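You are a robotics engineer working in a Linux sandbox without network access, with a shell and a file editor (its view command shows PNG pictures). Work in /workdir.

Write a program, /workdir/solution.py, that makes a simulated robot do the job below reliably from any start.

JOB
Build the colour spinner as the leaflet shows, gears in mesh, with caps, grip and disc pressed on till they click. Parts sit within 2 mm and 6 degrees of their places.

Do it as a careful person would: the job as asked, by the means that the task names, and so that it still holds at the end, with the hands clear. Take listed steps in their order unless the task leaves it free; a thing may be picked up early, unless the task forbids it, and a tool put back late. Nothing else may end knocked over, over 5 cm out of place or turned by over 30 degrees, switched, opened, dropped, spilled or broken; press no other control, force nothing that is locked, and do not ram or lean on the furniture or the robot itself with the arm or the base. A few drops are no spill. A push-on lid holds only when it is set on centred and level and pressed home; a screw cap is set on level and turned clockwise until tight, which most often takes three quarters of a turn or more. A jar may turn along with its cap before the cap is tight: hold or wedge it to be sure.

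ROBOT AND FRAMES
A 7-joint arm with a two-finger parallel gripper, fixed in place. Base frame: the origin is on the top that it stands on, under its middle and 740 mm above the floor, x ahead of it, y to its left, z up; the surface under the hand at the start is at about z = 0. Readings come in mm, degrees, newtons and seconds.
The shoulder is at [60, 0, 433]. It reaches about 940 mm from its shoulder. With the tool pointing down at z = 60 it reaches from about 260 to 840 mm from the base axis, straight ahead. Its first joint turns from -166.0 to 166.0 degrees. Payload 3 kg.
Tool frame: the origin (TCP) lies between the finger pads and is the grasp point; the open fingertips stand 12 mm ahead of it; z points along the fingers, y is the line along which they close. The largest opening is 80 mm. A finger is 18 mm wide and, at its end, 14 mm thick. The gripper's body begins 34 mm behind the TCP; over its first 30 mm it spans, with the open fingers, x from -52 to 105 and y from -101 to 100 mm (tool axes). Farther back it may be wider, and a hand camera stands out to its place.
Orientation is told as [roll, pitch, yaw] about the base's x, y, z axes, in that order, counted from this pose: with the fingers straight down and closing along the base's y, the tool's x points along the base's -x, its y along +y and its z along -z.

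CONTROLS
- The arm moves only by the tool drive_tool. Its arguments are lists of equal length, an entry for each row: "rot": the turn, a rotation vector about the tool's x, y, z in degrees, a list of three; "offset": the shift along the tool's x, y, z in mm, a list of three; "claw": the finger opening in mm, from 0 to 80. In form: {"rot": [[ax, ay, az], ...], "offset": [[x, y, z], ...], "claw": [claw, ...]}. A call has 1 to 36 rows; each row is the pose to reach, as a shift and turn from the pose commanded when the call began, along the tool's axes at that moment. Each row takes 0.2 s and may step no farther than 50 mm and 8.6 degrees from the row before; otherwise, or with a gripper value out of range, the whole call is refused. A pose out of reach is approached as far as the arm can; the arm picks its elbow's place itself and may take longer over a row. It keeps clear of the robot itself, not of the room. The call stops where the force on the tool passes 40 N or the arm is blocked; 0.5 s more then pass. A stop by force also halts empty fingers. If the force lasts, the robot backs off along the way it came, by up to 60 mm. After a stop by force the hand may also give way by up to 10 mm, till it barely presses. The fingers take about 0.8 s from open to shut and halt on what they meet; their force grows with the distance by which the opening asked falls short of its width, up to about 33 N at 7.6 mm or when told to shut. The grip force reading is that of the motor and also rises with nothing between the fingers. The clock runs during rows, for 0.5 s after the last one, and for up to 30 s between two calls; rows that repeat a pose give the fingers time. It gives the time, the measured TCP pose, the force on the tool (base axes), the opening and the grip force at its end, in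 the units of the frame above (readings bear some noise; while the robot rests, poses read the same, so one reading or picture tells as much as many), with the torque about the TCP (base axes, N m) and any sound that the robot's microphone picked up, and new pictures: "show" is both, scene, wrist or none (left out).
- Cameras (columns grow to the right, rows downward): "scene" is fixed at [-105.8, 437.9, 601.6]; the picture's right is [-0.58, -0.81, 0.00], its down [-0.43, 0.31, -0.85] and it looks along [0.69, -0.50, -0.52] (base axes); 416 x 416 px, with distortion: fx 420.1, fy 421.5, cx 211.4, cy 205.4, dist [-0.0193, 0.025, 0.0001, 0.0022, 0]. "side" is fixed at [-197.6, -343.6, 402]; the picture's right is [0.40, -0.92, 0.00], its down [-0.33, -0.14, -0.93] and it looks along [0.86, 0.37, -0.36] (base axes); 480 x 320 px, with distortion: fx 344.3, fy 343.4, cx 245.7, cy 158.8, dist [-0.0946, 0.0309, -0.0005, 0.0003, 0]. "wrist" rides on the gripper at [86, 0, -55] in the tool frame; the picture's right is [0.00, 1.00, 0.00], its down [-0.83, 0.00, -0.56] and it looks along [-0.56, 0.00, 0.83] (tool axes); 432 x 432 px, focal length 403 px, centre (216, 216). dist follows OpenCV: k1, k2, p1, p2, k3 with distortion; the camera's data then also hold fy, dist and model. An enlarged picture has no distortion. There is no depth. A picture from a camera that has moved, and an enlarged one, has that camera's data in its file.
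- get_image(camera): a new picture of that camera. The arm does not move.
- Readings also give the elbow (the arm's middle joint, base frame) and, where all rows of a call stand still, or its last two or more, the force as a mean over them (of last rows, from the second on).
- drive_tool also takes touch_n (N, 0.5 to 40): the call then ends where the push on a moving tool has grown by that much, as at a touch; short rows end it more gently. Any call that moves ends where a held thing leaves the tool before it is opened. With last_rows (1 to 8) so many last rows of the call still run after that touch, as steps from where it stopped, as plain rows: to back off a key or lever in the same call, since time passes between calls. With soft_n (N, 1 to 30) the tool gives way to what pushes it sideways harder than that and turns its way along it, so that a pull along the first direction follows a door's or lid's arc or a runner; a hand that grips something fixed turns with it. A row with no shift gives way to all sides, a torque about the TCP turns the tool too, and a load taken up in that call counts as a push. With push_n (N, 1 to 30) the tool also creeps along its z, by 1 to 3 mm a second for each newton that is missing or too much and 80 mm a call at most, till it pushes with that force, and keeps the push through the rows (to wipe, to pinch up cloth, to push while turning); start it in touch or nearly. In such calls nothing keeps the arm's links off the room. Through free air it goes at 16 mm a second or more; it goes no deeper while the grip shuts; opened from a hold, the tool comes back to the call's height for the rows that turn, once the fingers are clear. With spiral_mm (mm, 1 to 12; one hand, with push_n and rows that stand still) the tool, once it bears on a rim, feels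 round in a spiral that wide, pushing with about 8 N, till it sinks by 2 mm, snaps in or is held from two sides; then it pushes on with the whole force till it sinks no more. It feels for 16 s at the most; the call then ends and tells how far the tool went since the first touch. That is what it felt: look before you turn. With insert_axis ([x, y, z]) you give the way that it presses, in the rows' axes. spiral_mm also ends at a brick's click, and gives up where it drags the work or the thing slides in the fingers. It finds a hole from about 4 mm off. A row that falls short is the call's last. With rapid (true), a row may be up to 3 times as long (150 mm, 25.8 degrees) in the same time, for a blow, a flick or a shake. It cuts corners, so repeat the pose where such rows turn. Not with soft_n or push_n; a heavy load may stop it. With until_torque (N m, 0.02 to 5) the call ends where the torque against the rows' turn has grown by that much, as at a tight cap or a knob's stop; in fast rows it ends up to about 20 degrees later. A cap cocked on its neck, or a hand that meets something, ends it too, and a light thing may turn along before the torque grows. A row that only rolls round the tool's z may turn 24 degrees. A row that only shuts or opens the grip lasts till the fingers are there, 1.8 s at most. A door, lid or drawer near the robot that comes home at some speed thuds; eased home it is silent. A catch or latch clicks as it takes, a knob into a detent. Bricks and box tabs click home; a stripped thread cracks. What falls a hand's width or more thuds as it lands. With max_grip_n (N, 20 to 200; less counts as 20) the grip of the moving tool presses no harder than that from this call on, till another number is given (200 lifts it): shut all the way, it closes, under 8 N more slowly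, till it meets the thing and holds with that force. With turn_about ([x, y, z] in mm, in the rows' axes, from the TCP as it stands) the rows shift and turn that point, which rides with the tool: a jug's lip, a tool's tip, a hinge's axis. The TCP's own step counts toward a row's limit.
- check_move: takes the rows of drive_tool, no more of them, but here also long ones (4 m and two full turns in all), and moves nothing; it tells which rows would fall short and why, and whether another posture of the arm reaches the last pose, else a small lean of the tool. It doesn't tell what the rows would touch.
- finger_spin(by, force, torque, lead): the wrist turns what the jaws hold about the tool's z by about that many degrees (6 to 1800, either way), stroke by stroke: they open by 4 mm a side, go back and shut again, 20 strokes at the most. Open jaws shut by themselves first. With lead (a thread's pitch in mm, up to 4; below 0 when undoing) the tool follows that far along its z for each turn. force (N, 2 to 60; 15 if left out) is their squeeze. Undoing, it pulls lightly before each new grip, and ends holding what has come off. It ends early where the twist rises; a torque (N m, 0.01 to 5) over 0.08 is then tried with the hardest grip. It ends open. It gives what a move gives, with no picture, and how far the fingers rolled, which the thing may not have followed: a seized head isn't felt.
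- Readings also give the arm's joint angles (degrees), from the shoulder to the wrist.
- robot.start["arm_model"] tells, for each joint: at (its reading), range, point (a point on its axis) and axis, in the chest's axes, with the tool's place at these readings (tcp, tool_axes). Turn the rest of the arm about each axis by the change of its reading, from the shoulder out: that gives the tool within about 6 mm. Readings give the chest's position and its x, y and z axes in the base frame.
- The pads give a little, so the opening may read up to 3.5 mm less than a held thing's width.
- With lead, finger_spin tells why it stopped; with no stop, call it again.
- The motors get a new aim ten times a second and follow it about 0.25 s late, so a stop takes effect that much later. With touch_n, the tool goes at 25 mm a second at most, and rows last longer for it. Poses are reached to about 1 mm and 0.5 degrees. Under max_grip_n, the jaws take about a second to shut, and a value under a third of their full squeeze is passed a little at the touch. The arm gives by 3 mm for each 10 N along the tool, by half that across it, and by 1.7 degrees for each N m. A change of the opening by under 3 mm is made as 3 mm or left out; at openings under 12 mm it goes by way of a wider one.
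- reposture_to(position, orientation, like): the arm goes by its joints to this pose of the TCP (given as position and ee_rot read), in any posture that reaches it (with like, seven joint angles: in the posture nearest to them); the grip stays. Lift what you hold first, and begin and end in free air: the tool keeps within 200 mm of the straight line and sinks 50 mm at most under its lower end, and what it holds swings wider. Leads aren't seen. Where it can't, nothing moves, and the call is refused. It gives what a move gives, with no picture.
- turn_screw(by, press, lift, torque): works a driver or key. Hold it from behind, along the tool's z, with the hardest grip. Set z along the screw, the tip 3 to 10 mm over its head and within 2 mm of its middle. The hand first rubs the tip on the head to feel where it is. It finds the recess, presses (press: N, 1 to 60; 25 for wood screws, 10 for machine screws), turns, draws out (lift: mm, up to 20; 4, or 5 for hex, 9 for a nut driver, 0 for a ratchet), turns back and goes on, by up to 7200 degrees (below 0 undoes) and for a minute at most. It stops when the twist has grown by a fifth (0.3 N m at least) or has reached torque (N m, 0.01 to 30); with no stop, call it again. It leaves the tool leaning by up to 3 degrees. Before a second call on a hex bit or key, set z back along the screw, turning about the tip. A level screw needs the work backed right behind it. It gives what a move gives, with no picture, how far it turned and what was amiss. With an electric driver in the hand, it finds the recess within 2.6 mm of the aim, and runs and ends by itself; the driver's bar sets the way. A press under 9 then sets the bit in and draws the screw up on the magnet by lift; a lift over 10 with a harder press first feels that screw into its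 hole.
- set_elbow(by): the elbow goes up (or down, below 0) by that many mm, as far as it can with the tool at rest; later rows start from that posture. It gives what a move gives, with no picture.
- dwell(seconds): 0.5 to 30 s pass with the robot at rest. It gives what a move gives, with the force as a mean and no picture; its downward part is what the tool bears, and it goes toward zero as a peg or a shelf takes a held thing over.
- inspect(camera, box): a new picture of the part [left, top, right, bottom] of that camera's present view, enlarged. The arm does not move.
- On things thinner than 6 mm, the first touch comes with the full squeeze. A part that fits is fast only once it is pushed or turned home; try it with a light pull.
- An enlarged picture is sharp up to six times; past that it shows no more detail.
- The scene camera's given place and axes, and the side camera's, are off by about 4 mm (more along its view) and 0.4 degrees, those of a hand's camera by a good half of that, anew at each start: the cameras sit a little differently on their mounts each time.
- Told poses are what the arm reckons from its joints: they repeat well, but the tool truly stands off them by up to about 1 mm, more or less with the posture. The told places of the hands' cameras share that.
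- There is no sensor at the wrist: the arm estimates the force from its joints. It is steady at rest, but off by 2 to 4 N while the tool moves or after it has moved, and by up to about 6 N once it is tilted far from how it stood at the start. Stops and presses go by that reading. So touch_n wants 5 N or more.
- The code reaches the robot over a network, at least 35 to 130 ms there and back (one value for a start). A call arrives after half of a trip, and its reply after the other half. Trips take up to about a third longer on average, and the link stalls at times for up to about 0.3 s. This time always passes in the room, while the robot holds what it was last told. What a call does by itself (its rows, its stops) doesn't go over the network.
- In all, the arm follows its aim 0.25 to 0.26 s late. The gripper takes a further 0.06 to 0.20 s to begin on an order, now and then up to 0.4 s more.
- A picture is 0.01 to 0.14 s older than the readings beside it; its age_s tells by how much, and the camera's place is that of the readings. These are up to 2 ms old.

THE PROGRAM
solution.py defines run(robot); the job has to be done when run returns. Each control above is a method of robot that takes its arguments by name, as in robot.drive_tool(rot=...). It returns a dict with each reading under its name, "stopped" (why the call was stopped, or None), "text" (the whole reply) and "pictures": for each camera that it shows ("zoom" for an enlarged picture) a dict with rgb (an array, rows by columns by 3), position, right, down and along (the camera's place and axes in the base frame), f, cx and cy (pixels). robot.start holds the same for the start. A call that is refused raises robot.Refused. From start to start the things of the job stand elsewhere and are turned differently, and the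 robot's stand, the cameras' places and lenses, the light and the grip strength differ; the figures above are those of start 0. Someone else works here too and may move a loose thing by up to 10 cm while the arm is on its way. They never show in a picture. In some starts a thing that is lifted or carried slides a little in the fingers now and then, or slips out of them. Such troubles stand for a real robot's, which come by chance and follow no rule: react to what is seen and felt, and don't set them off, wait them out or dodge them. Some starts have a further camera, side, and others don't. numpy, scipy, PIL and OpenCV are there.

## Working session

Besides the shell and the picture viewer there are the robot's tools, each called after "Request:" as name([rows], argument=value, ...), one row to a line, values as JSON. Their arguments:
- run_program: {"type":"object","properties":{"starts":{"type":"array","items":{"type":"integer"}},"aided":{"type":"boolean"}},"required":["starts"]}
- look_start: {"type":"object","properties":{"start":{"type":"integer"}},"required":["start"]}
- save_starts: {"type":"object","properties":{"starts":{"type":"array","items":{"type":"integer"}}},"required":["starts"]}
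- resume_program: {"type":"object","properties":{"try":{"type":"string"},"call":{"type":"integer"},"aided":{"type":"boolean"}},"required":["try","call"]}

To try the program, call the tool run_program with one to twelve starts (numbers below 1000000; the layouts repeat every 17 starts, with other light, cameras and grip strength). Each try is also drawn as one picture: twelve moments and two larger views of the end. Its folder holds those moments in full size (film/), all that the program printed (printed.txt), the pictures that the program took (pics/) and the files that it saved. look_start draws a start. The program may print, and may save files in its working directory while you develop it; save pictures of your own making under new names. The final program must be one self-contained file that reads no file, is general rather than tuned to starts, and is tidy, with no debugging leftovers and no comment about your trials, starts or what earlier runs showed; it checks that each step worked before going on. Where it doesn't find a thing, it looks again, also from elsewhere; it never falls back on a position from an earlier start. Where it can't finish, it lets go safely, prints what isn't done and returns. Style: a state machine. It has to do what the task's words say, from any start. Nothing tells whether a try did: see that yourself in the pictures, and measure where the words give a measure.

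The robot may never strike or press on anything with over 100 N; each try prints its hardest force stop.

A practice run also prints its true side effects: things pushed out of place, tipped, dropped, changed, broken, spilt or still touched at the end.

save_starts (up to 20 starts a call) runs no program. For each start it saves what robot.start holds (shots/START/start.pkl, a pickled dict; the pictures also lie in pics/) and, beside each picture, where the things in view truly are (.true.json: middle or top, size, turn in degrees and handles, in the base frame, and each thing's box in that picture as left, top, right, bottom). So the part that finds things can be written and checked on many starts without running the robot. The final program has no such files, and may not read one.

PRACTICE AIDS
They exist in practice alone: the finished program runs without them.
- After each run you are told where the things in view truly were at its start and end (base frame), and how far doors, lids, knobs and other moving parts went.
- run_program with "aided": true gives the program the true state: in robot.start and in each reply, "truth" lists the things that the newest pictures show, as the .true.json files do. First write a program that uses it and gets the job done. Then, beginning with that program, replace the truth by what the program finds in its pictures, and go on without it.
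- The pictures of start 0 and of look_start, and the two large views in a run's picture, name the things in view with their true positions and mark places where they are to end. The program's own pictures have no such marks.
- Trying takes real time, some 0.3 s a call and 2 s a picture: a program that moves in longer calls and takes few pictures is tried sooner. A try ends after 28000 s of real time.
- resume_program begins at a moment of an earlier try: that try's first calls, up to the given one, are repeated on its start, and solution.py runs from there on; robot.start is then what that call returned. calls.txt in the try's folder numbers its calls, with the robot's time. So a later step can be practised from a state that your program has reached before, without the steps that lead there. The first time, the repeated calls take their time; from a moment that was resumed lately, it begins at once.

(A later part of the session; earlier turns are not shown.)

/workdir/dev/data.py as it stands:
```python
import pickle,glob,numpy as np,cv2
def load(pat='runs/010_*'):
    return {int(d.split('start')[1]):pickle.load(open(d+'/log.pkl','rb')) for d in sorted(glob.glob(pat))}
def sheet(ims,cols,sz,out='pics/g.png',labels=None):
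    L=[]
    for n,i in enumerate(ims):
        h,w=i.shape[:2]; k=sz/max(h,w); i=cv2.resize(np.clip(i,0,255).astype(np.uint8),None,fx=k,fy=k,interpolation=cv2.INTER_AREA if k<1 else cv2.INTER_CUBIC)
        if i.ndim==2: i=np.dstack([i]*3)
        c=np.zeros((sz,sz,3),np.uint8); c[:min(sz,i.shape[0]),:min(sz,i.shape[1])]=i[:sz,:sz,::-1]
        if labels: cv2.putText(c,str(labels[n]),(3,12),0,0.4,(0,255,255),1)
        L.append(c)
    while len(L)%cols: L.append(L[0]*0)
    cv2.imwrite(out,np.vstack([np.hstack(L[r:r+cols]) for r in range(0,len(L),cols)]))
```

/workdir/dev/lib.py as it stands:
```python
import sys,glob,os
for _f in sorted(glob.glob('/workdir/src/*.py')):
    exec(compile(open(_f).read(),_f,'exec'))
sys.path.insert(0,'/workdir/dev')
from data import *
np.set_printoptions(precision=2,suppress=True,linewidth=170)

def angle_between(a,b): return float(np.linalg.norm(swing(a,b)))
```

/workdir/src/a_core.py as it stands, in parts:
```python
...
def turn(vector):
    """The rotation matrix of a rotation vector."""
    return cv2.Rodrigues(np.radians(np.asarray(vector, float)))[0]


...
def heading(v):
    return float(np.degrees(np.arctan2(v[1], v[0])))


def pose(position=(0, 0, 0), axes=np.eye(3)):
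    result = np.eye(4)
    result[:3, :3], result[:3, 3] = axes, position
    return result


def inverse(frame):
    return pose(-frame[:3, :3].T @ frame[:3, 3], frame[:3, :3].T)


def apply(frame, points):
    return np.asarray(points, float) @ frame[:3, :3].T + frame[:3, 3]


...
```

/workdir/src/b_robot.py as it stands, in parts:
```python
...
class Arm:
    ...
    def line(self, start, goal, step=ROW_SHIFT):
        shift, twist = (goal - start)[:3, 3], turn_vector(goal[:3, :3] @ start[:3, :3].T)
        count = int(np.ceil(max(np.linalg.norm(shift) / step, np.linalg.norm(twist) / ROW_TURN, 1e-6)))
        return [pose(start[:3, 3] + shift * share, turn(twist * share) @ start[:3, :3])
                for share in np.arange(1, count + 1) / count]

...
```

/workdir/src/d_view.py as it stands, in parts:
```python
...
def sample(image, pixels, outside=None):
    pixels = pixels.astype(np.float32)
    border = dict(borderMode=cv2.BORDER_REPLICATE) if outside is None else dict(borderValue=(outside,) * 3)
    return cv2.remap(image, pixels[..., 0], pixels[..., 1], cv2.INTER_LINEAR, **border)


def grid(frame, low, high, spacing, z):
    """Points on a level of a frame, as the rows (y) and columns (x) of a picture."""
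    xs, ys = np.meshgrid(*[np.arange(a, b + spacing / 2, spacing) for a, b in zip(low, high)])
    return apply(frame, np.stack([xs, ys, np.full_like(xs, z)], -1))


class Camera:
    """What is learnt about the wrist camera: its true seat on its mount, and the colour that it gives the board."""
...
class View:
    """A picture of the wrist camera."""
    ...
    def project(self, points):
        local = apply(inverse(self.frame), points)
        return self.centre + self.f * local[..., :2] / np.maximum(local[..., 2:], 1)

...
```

Request:
resume_program(try="042_start155", call=96)

```text
start 155: the program ran to its end; ended at 130 s after 3 calls; force stops 1, the hardest at 43 N; side effects: none; picture: runs/044_start155/film.png
truly, at the start (base frame, mm): gear plate middle [392.0, 308.0, 46.0], turned -135.0 degrees; tall pinion middle [494.0, 378.0, 38.0], turned -132.0 degrees; short spacer middle [453.0, 544.0, 17.0], turned 32.0 degrees; medium spacer middle [213.0, 196.0, 22.0], turned -68.0 degrees; long spacer middle [472.0, 627.0, 15.0], turned 14.0 degrees; double gear middle [528.0, 475.0, 22.0], turned 56.0 degrees; double gear middle [216.0, 117.0, 22.0], turned -135.0 degrees; crank gear middle [287.0, 82.0, 19.0], turned -147.0 degrees; axle cap middle [435.0, 592.0, 7.0], turned 40.0 degrees; axle cap middle [337.0, 428.0, 19.0], turned -171.0 degrees; axle cap middle [139.0, 226.0, 19.0], turned 140.0 degrees; crank grip middle [307.0, 239.0, 19.0], turned -32.0 degrees; colour disc middle [401.0, 455.0, 18.0], turned -135.0 degrees; colour spinner leaflet middle [571.0, 74.0, 133.0], turned -132.0 degrees; gear project board middle [364.0, 336.0, 10.0], turned -135.0 degrees; duster middle [879.0, 466.0, 20.0], its own corners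 [[933.0, 451.0, 6.0], [912.0, 368.0, 1.0], [898.0, 483.0, 40.0], [896.0, 557.0, 1.0]], 20% lying open
truly, at the end (base frame, mm): gear plate middle [392.0, 308.0, 46.0], turned -135.0 degrees; tall pinion middle [494.0, 378.0, 38.0], turned -132.0 degrees; short spacer middle [453.0, 544.0, 17.0], turned 32.0 degrees; medium spacer middle [213.0, 196.0, 22.0], turned -68.0 degrees; long spacer middle [472.0, 627.0, 15.0], turned 14.0 degrees; double gear middle [528.0, 475.0, 22.0], turned 56.0 degrees; double gear middle [216.0, 117.0, 22.0], turned -135.0 degrees; crank gear middle [287.0, 82.0, 19.0], turned -147.0 degrees; axle cap middle [435.0, 592.0, 7.0], turned 40.0 degrees; axle cap middle [337.0, 428.0, 19.0], turned -171.0 degrees; axle cap middle [139.0, 226.0, 19.0], turned 140.0 degrees; crank grip middle [307.0, 239.0, 19.0], turned -32.0 degrees; colour disc middle [401.0, 455.0, 18.0], turned -135.0 degrees
time: 129.4
position: [580.1, -173.6, 455.6]
ee_rot: [14.6, 8.3, 42.6]
contact_force: [-2.2, -0.6, -2.3]
moment: [0.15, -0.23, -0.19]
opening: 79.9
grasp_force: 0.0
joint angles: [-4.6, 10.0, -15.0, 100.0, 2.2, 87.2, -61.7]
elbow: [191.0, -31.9, 729.9]
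joints allow a turn about the tool's z of: [180.0, -150.0]
chest position: [0.1, -0.0, 433.0]
chest axes: [[1.0, -0.0002, 0.0], [0.0002, 1.0, 0.0], [0.0, 0.0, 1.0]]
stops so far: 2, the hardest at 43 N
stopped in row 6: the force on the tool passed its limit at 43 N (the readings are from after the stop); the commanded pose is now the measured one
```

Request:
resume_program(try="042_start155", call=110)

```text
start 155: the program ran to its end; ended at 152 s after 3 calls; force stops 3, the hardest at 43 N; side effects: none; picture: runs/045_start155/film.png
truly, at the start (base frame, mm): gear plate middle [392.0, 308.0, 46.0], turned -135.0 degrees; tall pinion middle [494.0, 378.0, 38.0], turned -132.0 degrees; short spacer middle [453.0, 544.0, 17.0], turned 32.0 degrees; medium spacer middle [213.0, 196.0, 22.0], turned -68.0 degrees; long spacer middle [472.0, 627.0, 15.0], turned 14.0 degrees; double gear middle [528.0, 475.0, 22.0], turned 56.0 degrees; double gear middle [216.0, 117.0, 22.0], turned -135.0 degrees; crank gear middle [287.0, 82.0, 19.0], turned -147.0 degrees; axle cap middle [435.0, 592.0, 7.0], turned 40.0 degrees; axle cap middle [337.0, 428.0, 19.0], turned -171.0 degrees; axle cap middle [139.0, 226.0, 19.0], turned 140.0 degrees; crank grip middle [307.0, 239.0, 19.0], turned -32.0 degrees; colour disc middle [401.0, 455.0, 18.0], turned -135.0 degrees; colour spinner leaflet middle [571.0, 74.0, 133.0], turned -132.0 degrees; gear project board middle [364.0, 336.0, 10.0], turned -135.0 degrees; duster middle [879.0, 466.0, 20.0], its own corners [[933.0, 451.0, 6.0], [912.0, 368.0, 1.0], [898.0, 483.0, 40.0], [896.0, 557.0, 1.0]], 20% lying open
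truly, at the end (base frame, mm): gear plate middle [392.0, 308.0, 46.0], turned -135.0 degrees; tall pinion middle [494.0, 378.0, 38.0], turned -132.0 degrees; short spacer middle [453.0, 544.0, 17.0], turned 32.0 degrees; medium spacer middle [213.0, 196.0, 22.0], turned -68.0 degrees; long spacer middle [472.0, 627.0, 15.0], turned 14.0 degrees; double gear middle [528.0, 475.0, 22.0], turned 56.0 degrees; double gear middle [216.0, 117.0, 22.0], turned -135.0 degrees; crank gear middle [287.0, 82.0, 19.0], turned -147.0 degrees; axle cap middle [435.0, 592.0, 7.0], turned 40.0 degrees; axle cap middle [337.0, 428.0, 19.0], turned -171.0 degrees; axle cap middle [139.0, 226.0, 19.0], turned 140.0 degrees; crank grip middle [307.0, 239.0, 19.0], turned -32.0 degrees; colour disc middle [401.0, 455.0, 18.0], turned -135.0 degrees
time: 151.8
position: [606.3, -129.8, 488.9]
ee_rot: [5.4, 18.0, -10.8]
contact_force: [0.3, -1.0, -1.3]
moment: [-0.02, -0.04, 0.12]
opening: 79.9
grasp_force: 0.0
joint angles: [3.8, 13.6, -21.4, 90.8, 8.2, 95.1, -6.7]
elbow: [210.0, -19.9, 721.9]
joints allow a turn about the tool's z of: [130.0, -200.0]
the wrist leant on something, up to 78 N
chest position: [0.1, 0.1, 433.0]
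chest axes: [[1.0, 0.0, 0.0], [0.0, 1.0, 0.0], [0.0, 0.0, 1.0]]
hardest press of base, trunk or arm so far: 38 N
stops so far: 5, the hardest at 43 N
stopped in row 9: the arm was blocked (hand on something outside); the commanded pose is now the measured one
```

```bash
cd /workdir && python3 - <<'E'
import cv2,numpy as np,glob
ims=[]
for r in ('044','045'):
    row=[]
    for c in ('scene','side','wrist'):
        i=cv2.imread(f'runs/{r}_start155/my_{c}.png'); row.append(cv2.resize(i,(int(i.shape[1]*420/i.shape[0]),420)))
    ims.append(np.hstack(row))
cv2.imwrite('pics/g.png',np.vstack(ims))
E
sed -n 1,60p runs/043_start155/log.txt | cut -c1-260; ls shots | head -30
```

```text
> FIND_PLATE #5 t5 cpu2 
> CALIBRATE #9 t11 cpu3 
   #22 set_e {'by': 150} t25 [332.7, 219.2, 158.4] F [1.0, -0.9, -3.5] op 79.9 out of reach, approached as far as the arm can: row 1
   #27 set_e {'by': 150} t29 [282.3, 269.7, 161.5] F [-0.2, -0.2, -2.1] op 79.9 out of reach, approached as far as the arm can: row 1
   #32 set_e {'by': 150} t36 [332.8, 281.0, 157.6] F [-1.4, 0.6, -1.3] op 79.9 out of reach, approached as far as the arm can: row 1
> FIND_PLATE #36 t38 cpu4 
   #38 set_e {'by': 150} t42 [311.6, 253.7, 389.5] F [-1.0, -1.1, -3.5] op 79.9 out of reach, approached as far as the arm can: row 1
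> FIND_PLATE #43 t52 cpu5 
> FIND_PLATE #48 t62 cpu6 
   #49 set_e {'by': 150} t64 [0.6, 453.1, 476.2] F [-2.4, -0.9, -2.3] op 79.9 out of reach, approached as far as the arm can: row 1
> FIND_PLATE #54 t77 cpu8 
   #55 set_e {'by': 150} t79 [1.8, -453.7, 475.7] F [1.2, 0.0, -1.7] op 79.9 out of reach, approached as far as the arm can: row 1
   #57 drive {} t82 [262.7, -446.2, 485.7] F [-0.1, -2.8, -1.8] op 79.9 the wrist leant on something, up to 36 N | hardest press of base, trunk or arm so far: 34 N | stopped in row 10: the arm was blocked (hand on something outside); the commanded pose is now 
   TRAVEL FAILED [613.3   0.  477.6] y-0 p26 r0 at [ 262.4 -445.6  485.7] y-62 p26 r-3 [-42.0, 5.2, -22.9, 101.9, -2.1, 99.0, -3.6]
   #58 set_e {'by': 150} t83 [262.8, -446.1, 485.8] F [-0.3, -2.8, -1.6] op 79.9 out of reach, approached as far as the arm can: row 1 | the wrist leant on something, up to 10 N | hardest press of base, trunk or arm so far: 34 N
   #60 drive {} t84 [266.5, -442.9, 485.4] F [-0.2, -1.7, -1.2] op 79.9 the wrist leant on something, up to 50 N | hardest press of base, trunk or arm so far: 40 N | stopped in row 2: the arm was blocked (hand on something outside); the commanded pose is now t
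   TRAVEL FAILED [482.7   0.  451.8] y-0 p10 r0 at [ 266.2 -442.3  485.4] y-61 p26 r-2 [-41.7, 4.9, -22.7, 102.2, -1.9, 98.8, -3.7]
   #61 set_e {'by': 150} t84 [266.5, -442.9, 485.4] F [-0.2, -1.7, -1.2] op 79.9 out of reach, approached as far as the arm can: row 1 | the wrist leant on something, up to 10 N | hardest press of base, trunk or arm so far: 40 N
   #63 drive {} t86 [266.9, -442.4, 485.5] F [-1.0, -2.0, -1.1] op 79.9 the wrist leant on something, up to 27 N | hardest press of base, trunk or arm so far: 40 N | stopped in row 2: the arm was blocked (hand on something outside); the commanded pose is now t
   TRAVEL FAILED [613.3   0.  477.6] y-0 p26 r0 at [ 266.6 -441.8  485.5] y-61 p26 r-2 [-41.7, 4.9, -22.7, 102.2, -1.9, 98.9, -3.7]
> FIND_PLATE #63 t86 cpu8 
   #64 set_e {'by': 150} t86 [266.8, -442.4, 485.8] F [-1.3, -2.0, -1.2] op 79.9 out of reach, approached as far as the arm can: row 1 | hardest press of base, trunk or arm so far: 40 N
   #66 drive {} t88 [267.4, -441.3, 486.0] F [-1.7, -0.6, -1.3] op 79.9 the wrist leant on something, up to 38 N | hardest press of base, trunk or arm so far: 40 N | stopped in row 2: the arm was blocked (hand on something outside); the commanded pose is now t
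   TRAVEL FAILED [433.7 433.7 477.6] y45 p26 r0 at [ 267.1 -440.7  486. ] y-61 p26 r-2 [-41.6, 4.9, -22.7, 102.2, -1.7, 99.1, -3.4]
   #67 set_e {'by': 150} t89 [267.4, -441.3, 486.0] F [-1.7, -0.6, -1.2] op 79.9 out of reach, approached as far as the arm can: row 1 | hardest press of base, trunk or arm so far: 40 N
   #69 drive {} t90 [269.3, -439.0, 486.4] F [-2.6, -3.2, -0.6] op 79.9 the wrist leant on something, up to 31 N | hardest press of base, trunk or arm so far: 40 N | stopped in row 2: the arm was blocked; the commanded pose is now the measured one
   TRAVEL FAILED [341.3 341.3 451.8] y45 p10 r0 at [ 269.  -438.4  486.4] y-61 p26 r-2 [-41.4, 4.6, -22.6, 102.4, -1.7, 99.1, -3.1]
   #70 set_e {'by': 150} t91 [269.4, -438.9, 486.4] F [-2.6, -3.2, -0.9] op 79.9 out of reach, approached as far as the arm can: row 1 | the wrist leant on something, up to 7 N | hardest press of base, trunk or arm so far: 40 N
   #72 drive {} t92 [270.5, -437.7, 486.8] F [-1.4, -2.6, -1.0] op 79.9 the wrist leant on something, up to 31 N | hardest press of base, trunk or arm so far: 40 N | stopped in row 2: the arm was blocked (hand on something outside); the commanded pose is now t
   TRAVEL FAILED [433.7 433.7 477.6] y45 p26 r0 at [ 270.2 -437.1  486.8] y-61 p26 r-2 [-41.3, 4.6, -22.6, 102.4, -1.5, 99.2, -2.9]
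> FIND_PLATE #72 t92 cpu8 
   #73 set_e {'by': 150} t93 [270.6, -437.7, 486.8] F [-1.4, -2.8, -1.0] op 79.9 out of reach, approached as far as the arm can: row 1 | hardest press of base, trunk or arm so far: 40 N
   #75 drive {} t94 [270.4, -437.2, 487.1] F [-1.4, -2.3, -1.0] op 79.9 the wrist leant on something, up to 32 N | hardest press of base, trunk or arm so far: 40 N | stopped in row 2: the arm was blocked (hand on something outside); the commanded pose is now t
   TRAVEL FAILED [ 433.7 -433.7  477.6] y-45 p26 r0 at [ 270.1 -436.6  487.1] y-61 p26 r-2 [-41.3, 4.6, -22.6, 102.4, -1.5, 99.4, -2.9]
   #76 set_e {'by': 150} t95 [270.4, -437.2, 487.1] F [-1.5, -2.4, -1.2] op 79.9 out of reach, approached as far as the arm can: row 1 | hardest press of base, trunk or arm so far: 40 N
   #78 drive {} t96 [341.7, -342.3, 452.0] F [0.4, -0.6, -2.3] op 79.9 hardest press of base, trunk or arm so far: 40 N
   #79 dwell {'seconds': 0.5} t98 [341.6, -342.4, 452.0] F [0.3, -0.5, -2.1] op 79.9 hardest press of base, trunk or arm so far: 40 N
> FIND_PLATE #80 t98 cpu9 
   #82 drive {} t104 [482.9, 375.7, 488.0] F [0.4, -2.1, -3.2] op 79.9 hardest press of base, trunk or arm so far: 40 N
   #83 drive {} t108 [-0.5, 612.1, 477.3] F [1.0, 0.0, -2.9] op 79.9 hardest press of base, trunk or arm so far: 40 N
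   #84 dwell {'seconds': 0.5} t109 [-0.4, 612.1, 477.2] F [0.9, -0.1, -2.9] op 79.9 hardest press of base, trunk or arm so far: 40 N
> FIND_PLATE #85 t109 cpu10 
   #86 set_e {'by': 150} t112 [-0.5, 612.0, 477.4] F [0.1, -0.3, -4.1] op 79.9 out of reach, approached as far as the arm can: row 1 | hardest press of base, trunk or arm so far: 40 N
   #88 drive {} t118 [633.5, 226.5, 473.3] F [0.0, 1.6, -0.2] op 79.9 hardest press of base, trunk or arm so far: 40 N
   #89 drive {} t121 [663.7, -58.8, 472.0] F [0.5, -0.8, -3.0] op 79.9 the wrist leant on something, up to 18 N | hardest press of base, trunk or arm so far: 40 N | stopped in row 11: the arm was blocked (hand on something outside); the commanded pose is now t
   TRAVEL FAILED [   0.  -613.3  477.6] y-90 p26 r0 at [663.4 -58.2 472. ] y-6 p26 r0 [8.8, 31.1, -21.0, 67.9, 8.5, 109.2, -5.2]
   #90 set_e {'by': 150} t122 [663.8, -58.8, 472.0] F [0.4, -0.8, -3.1] op 79.9 out of reach, approached as far as the arm can: row 1 | hardest press of base, trunk or arm so far: 40 N
   #92 drive {} t123 [658.9, -78.8, 472.6] F [0.0, -1.1, -2.1] op 79.9 the wrist leant on something, up to 40 N | hardest press of base, trunk or arm so far: 40 N | stopped in row 3: the arm was blocked (hand on something outside); the commanded pose is now th
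   TRAVEL FAILED [   0.  -482.7  451.8] y-90 p10 r0 at [658.6 -78.2 472.6] y-7 p26 r0 [7.3, 30.2, -21.4, 69.3, 8.6, 108.4, -5.8]
   #93 set_e {'by': 150} t124 [658.9, -78.8, 472.5] F [-0.2, -1.0, -2.0] op 79.9 out of reach, approached as far as the arm can: row 1 | the wrist leant on something, up to 13 N | hardest press of base, trunk or arm so far: 40 N
   #95 drive {} t125 [658.8, -78.9, 472.6] F [0.6, -0.9, -2.0] op 79.9 the wrist leant on something, up to 78 N | hardest press of base, trunk or arm so far: 75 N | stopped in row 2: the arm was blocked (hand on something outside); the commanded pose is now th
   TRAVEL FAILED [   0.  -613.3  477.6] y-90 p26 r0 at [658.5 -78.3 472.6] y-7 p26 r1 [7.2, 30.1, -21.2, 69.3, 8.5, 108.4, -6.0]
> FIND_PLATE #95 t125 cpu10 
   #96 set_e {'by': 150} t126 [658.8, -78.7, 472.6] F [0.7, -0.9, -2.6] op 79.9 out of reach, approached as far as the arm can: row 1 | the wrist leant on something, up to 13 N | hardest press of base, trunk or arm so far: 75 N
   #98 drive {} t129 [387.8, 0.6, 469.5] F [-0.2, 0.6, -2.3] op 79.9 hardest press of base, trunk or arm so far: 75 N
   #99 dwell {'seconds': 0.5} t130 [388.0, 0.7, 469.4] F [-0.5, 0.6, -2.5] op 79.9 hardest press of base, trunk or arm so far: 75 N
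> FIND_PLATE #100 t130 cpu12 
   #102 drive {} t134 [274.0, 274.4, 469.6] F [0.0, -1.3, -2.5] op 79.9 hardest press of base, trunk or arm so far: 75 N
   #103 dwell {'seconds': 0.5} t135 [274.3, 274.2, 469.7] F [-0.1, -1.1, -2.6] op 79.9 hardest press of base, trunk or arm so far: 75 N
> CALIBRATE #104 t135 cpu13 
0
1
10
11
12
13
14
15
16
2
3
4
5
6
7
8
9
```

View /workdir/pics/g.png

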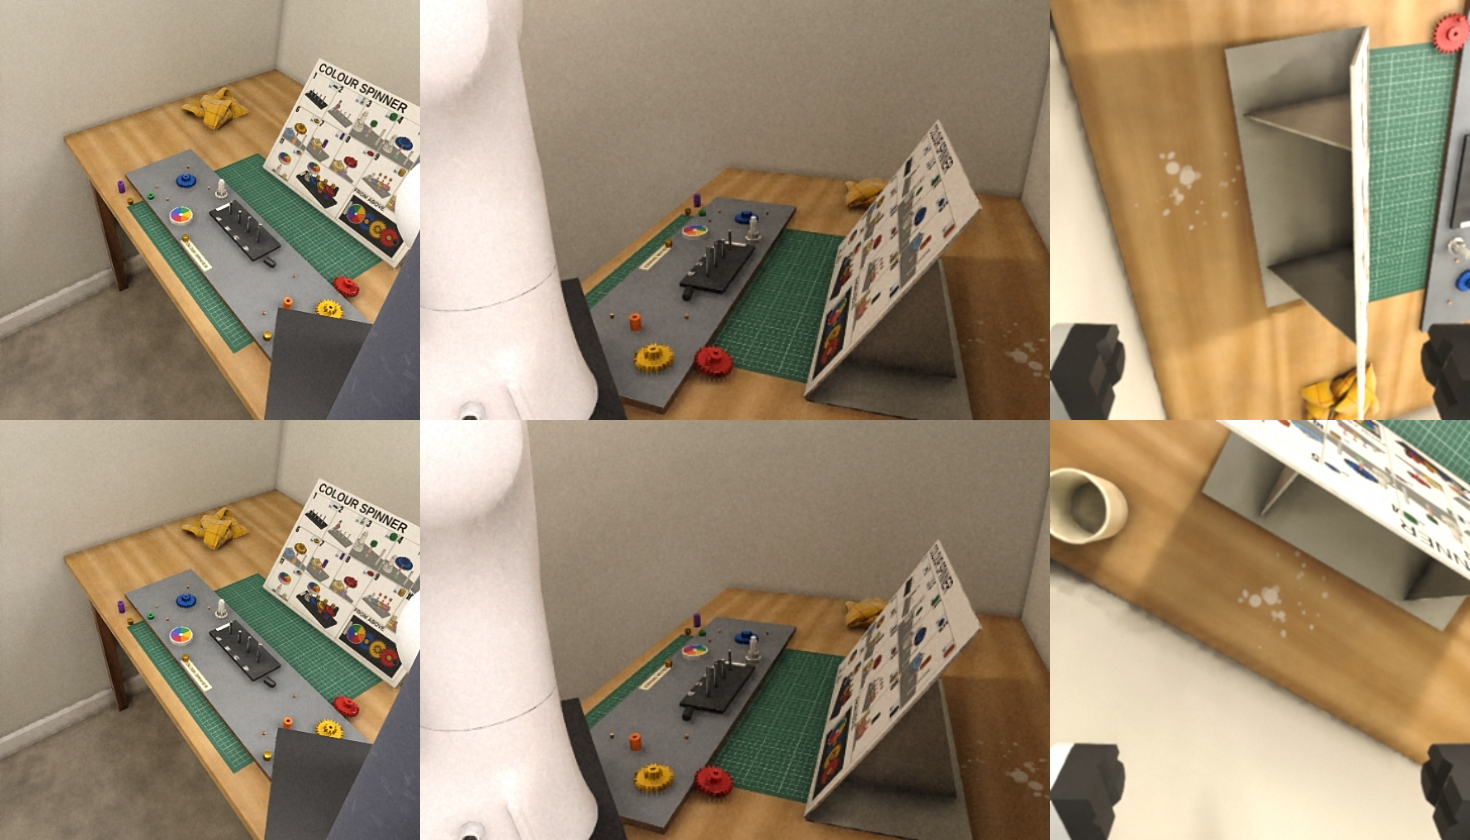

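```bash
cd /workdir && cat > dev/t_room.py <<'E'
exec(open('/workdir/dev/lib.py').read())
import json
ims=[];lab=[]
for s in range(17):
    st=pickle.load(open(f'shots/{s}/start.pkl','rb'))
    T=json.load(open(glob.glob(f'shots/{s}/pics/*scene.true.json')[0]))
    T=T if isinstance(T,list) else T.get('things',T)
    p=[t for t in T if t['name']=='gear plate']
    if not p: print(s,'no plate'); continue
    p=p[0]; c=np.array(p.get('centre',p.get('middle'))); yaw=p.get('yaw',p.get('turn',p.get('turned')))
    if s==0: print(p)
    plate=pose(c*(1,1,0),turn(Z*yaw)); v=View(st['pictures']['scene'],Camera())
    pts=grid(plate,(-900,-400),(700,800),4,0); im=sample(v.raw,v.project(pts),0)[::-1].copy()
    for y in (0,450,500,600): cv2.line(im,(0,(800-y)//4),(400,(800-y)//4),(255,0,0) if y!=450 else (0,255,255),1)
    o=apply(inverse(plate),np.zeros(3))
    print(s,'base in plate',o[:2],'home az %.0f plate az %.0f'%(heading(st['position']),heading(c)))
    ims.append(im); lab.append(str(s))
sheet(ims,5,320,labels=lab)
E
python3 dev/t_room.py
```

```text
{'name': 'gear plate', 'centre': [495.0, -60.0, 46.0], 'size': [170.0, 76.0, 67.0], 'yaw': -180.0, 'tilt': 0, 'foot_top_z': [12.0, 79.0], 'box': [204, 218, 275, 272]}
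0 base in plate [495. -60.] home az 16 plate az -7
1 base in plate [495.68 -60.1 ] home az -82 plate az -52
2 base in plate [494.97 -59.4 ] home az 77 plate az 38
3 base in plate [494.97  -9.9 ] home az -65 plate az -46
4 base in plate [493.56 -57.98] home az 21 plate az 38
5 base in plate [495. -60.] home az -29 plate az -7
6 base in plate [495. -60.] home az -10 plate az -7
7 base in plate [ 494.97 -110.31] home az 35 plate az 32
8 base in plate [495. -60.] home az -39 plate az -7
9 base in plate [494.97 -59.4 ] home az 46 plate az 38
10 base in plate [ 495. -110.] home az 16 plate az -13
11 base in plate [494.97  -9.9 ] home az -32 plate az -46
12 base in plate [495. -60.] home az 7 plate az -7
13 base in plate [495. -60.] home az 39 plate az -7
14 base in plate [495.68 -60.1 ] home az -89 plate az -52
15 base in plate [495.68 -60.1 ] home az -29 plate az -52
16 base in plate [494.97 -59.4 ] home az 50 plate az 38
```

View /workdir/pics/g.png

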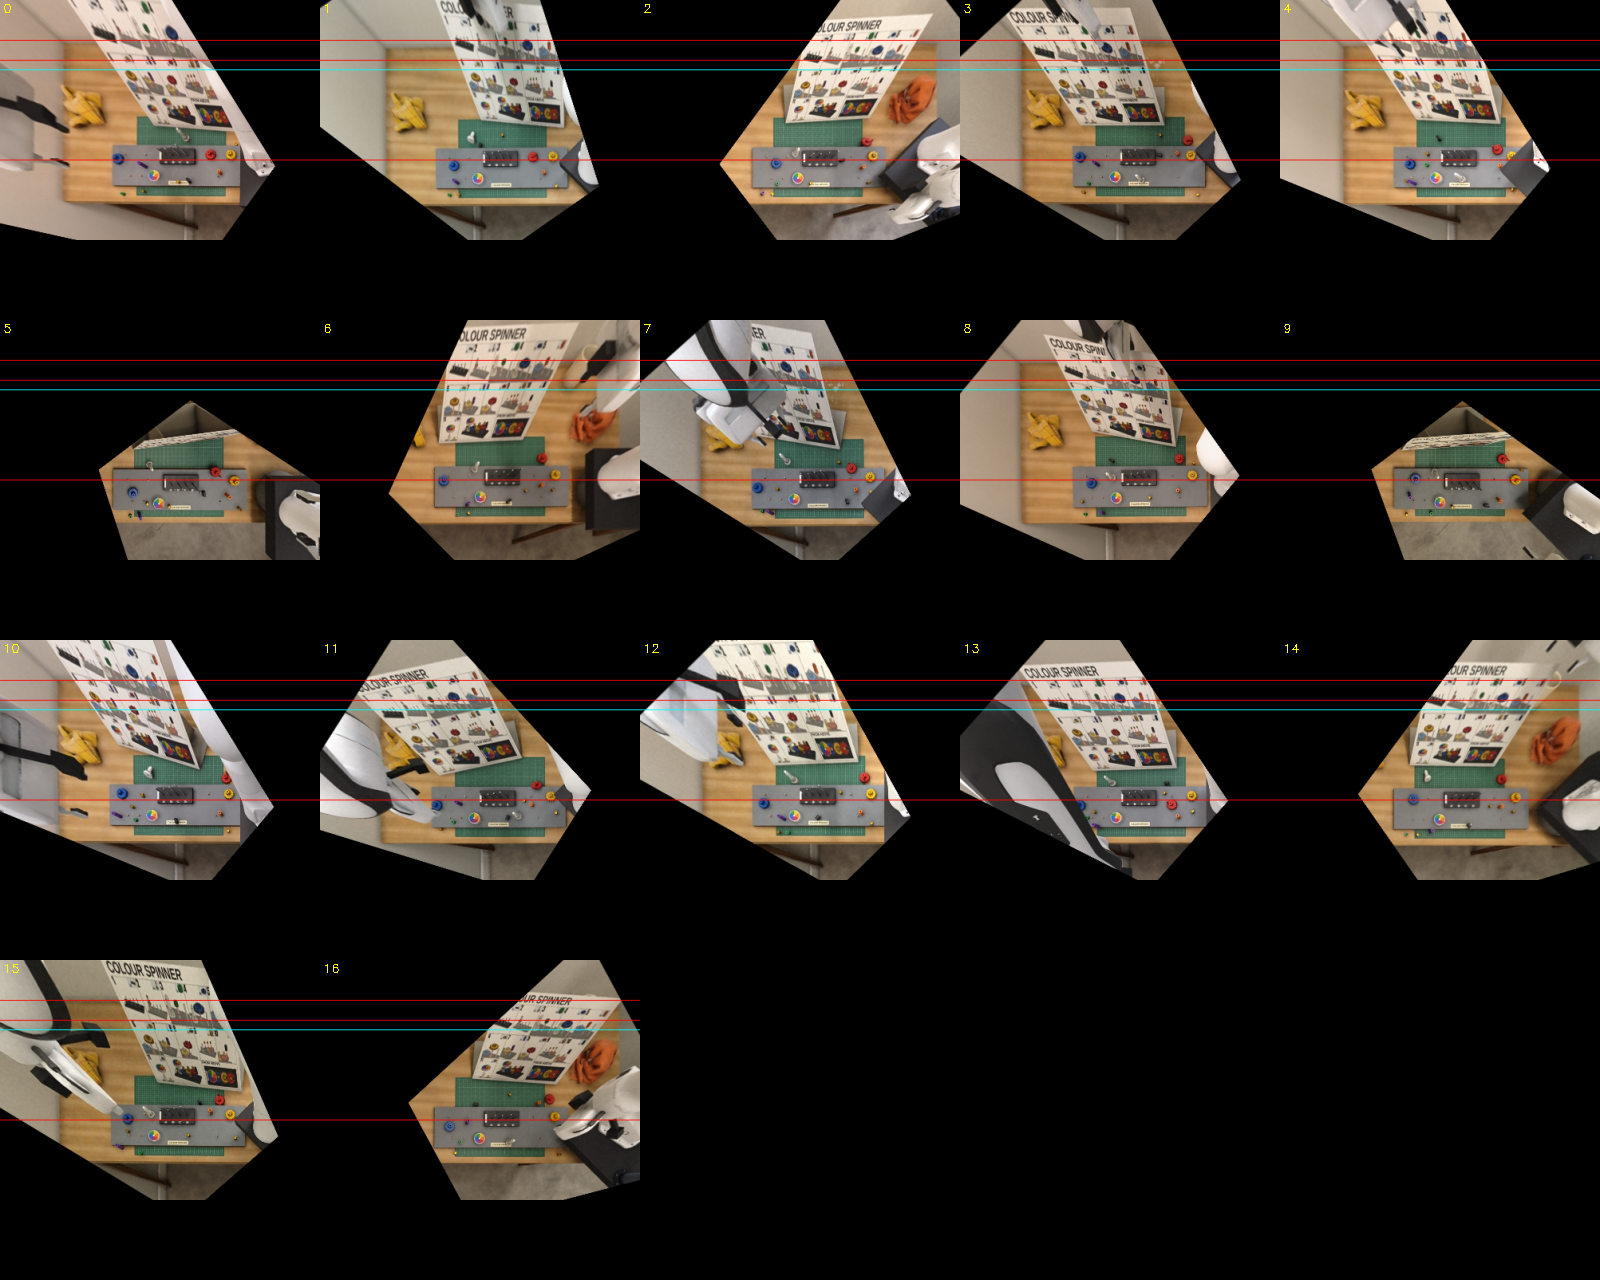

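```bash
cd /workdir && cat dev/ed.py; grep -n "tall_solids\|\.solids(\|obstacles(" src/*.py; sed -n '/^def see_marks/,/^def board_grey/p' src/d_view.py | head -5; grep -n "def see_marks" src/*.py
```

```text
def sub(p,*pairs):
    p='/workdir/src/'+p if '/' not in p else p
    s=open(p).read()
    for a,b in zip(pairs[::2],pairs[1::2]):
        assert a in s,(p,a)
        s=s.replace(a,b)
    open(p,'w').write(s)
def between(p,a,b,new):
    p='/workdir/src/'+p if '/' not in p else p
    s=open(p).read(); i=s.index(a); j=s.index(b,i) if b else len(s); open(p,'w').write(s[:i]+new+s[j:])
src/g_plan.py:30:        return self.kind.shape.solids(self.frame)
src/g_plan.py:70:    def tall_solids(self):
src/g_plan.py:79:    def obstacles(self, without=None):
src/g_plan.py:82:            return self.tall_solids()
src/g_plan.py:83:        return (self.tall_solids() + [Solid.box(self.plate, *PLATE)] + self.axles()
src/g_plan.py:88:        return ground + self.obstacles(without)
src/g_plan.py:94:        return [solid for thing in self.things if thing is not without for solid in thing.solids()]
src/g_plan.py:241:        solids = self.bench.tall_solids()
src/g_plan.py:309:        return SIGHT_ROOM if self.bench.plate is None else clearance(line, self.bench.tall_solids(), SIGHT_ROOM)
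src/g_plan.py:313:        solids = self.bench.solids()
src/g_plan.py:342:        solids, obstacles, own = self.bench.solids(thing), self.bench.obstacles(thing), shape.solids(frame)
src/g_plan.py:429:        shape, solids = thing.kind.shape, self.bench.solids(thing)
src/g_plan.py:463:        solids, own, level = bench.solids(thing), thing.solids(), lowest(thing.frame, shape.balls)
src/g_plan.py:478:        options, stances = [], self.stances(thing.middle, level, bench.tall_solids())
src/g_plan.py:488:                        + sum(max(0, 130 - solid.distance(end + 70 * Z)) for solid in bench.tall_solids()))
src/g_plan.py:501:        shape, solids = thing.kind.shape, self.bench.solids(thing)
src/g_plan.py:529:        room = np.min([solid.distance(spots + 5 * Z) for solid in self.bench.obstacles(thing)], axis=0) - size
src/g_plan.py:541:        shape, solids, obstacles = thing.kind.shape, self.bench.solids(thing), self.bench.obstacles(thing)
src/h_eye.py:40:        return self.fingers() + bench.tall_solids() + slabs + bench.axles() + bench.parts(without)
src/h_eye.py:52:        blockers = self.fingers() + bench.tall_solids()
src/h_eye.py:59:            under = [thing.kind for thing in bench.things if view.hidden([foot], thing.solids())[0]]
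src/i_builder.py:66:        path = next(filter(arm.can_follow, self.planner.routes(goal, balls, self.bench.solids(carried))), None)
src/i_builder.py:198:        cells = cells[np.min([solid.distance(cells) for solid in bench.tall_solids()], axis=0) > 0]
def see_marks(view, plate, slack, blockers=()):
    """The marks that the picture shows whole near where they should be: their places on the plate, and their pixels."""
    bright = np.log(view.rgb.min(-1) + 8)
    found = []
    for middle, half, area in MARKS:
src/d_view.py:133:def see_marks(view, plate, slack, blockers=()):
```

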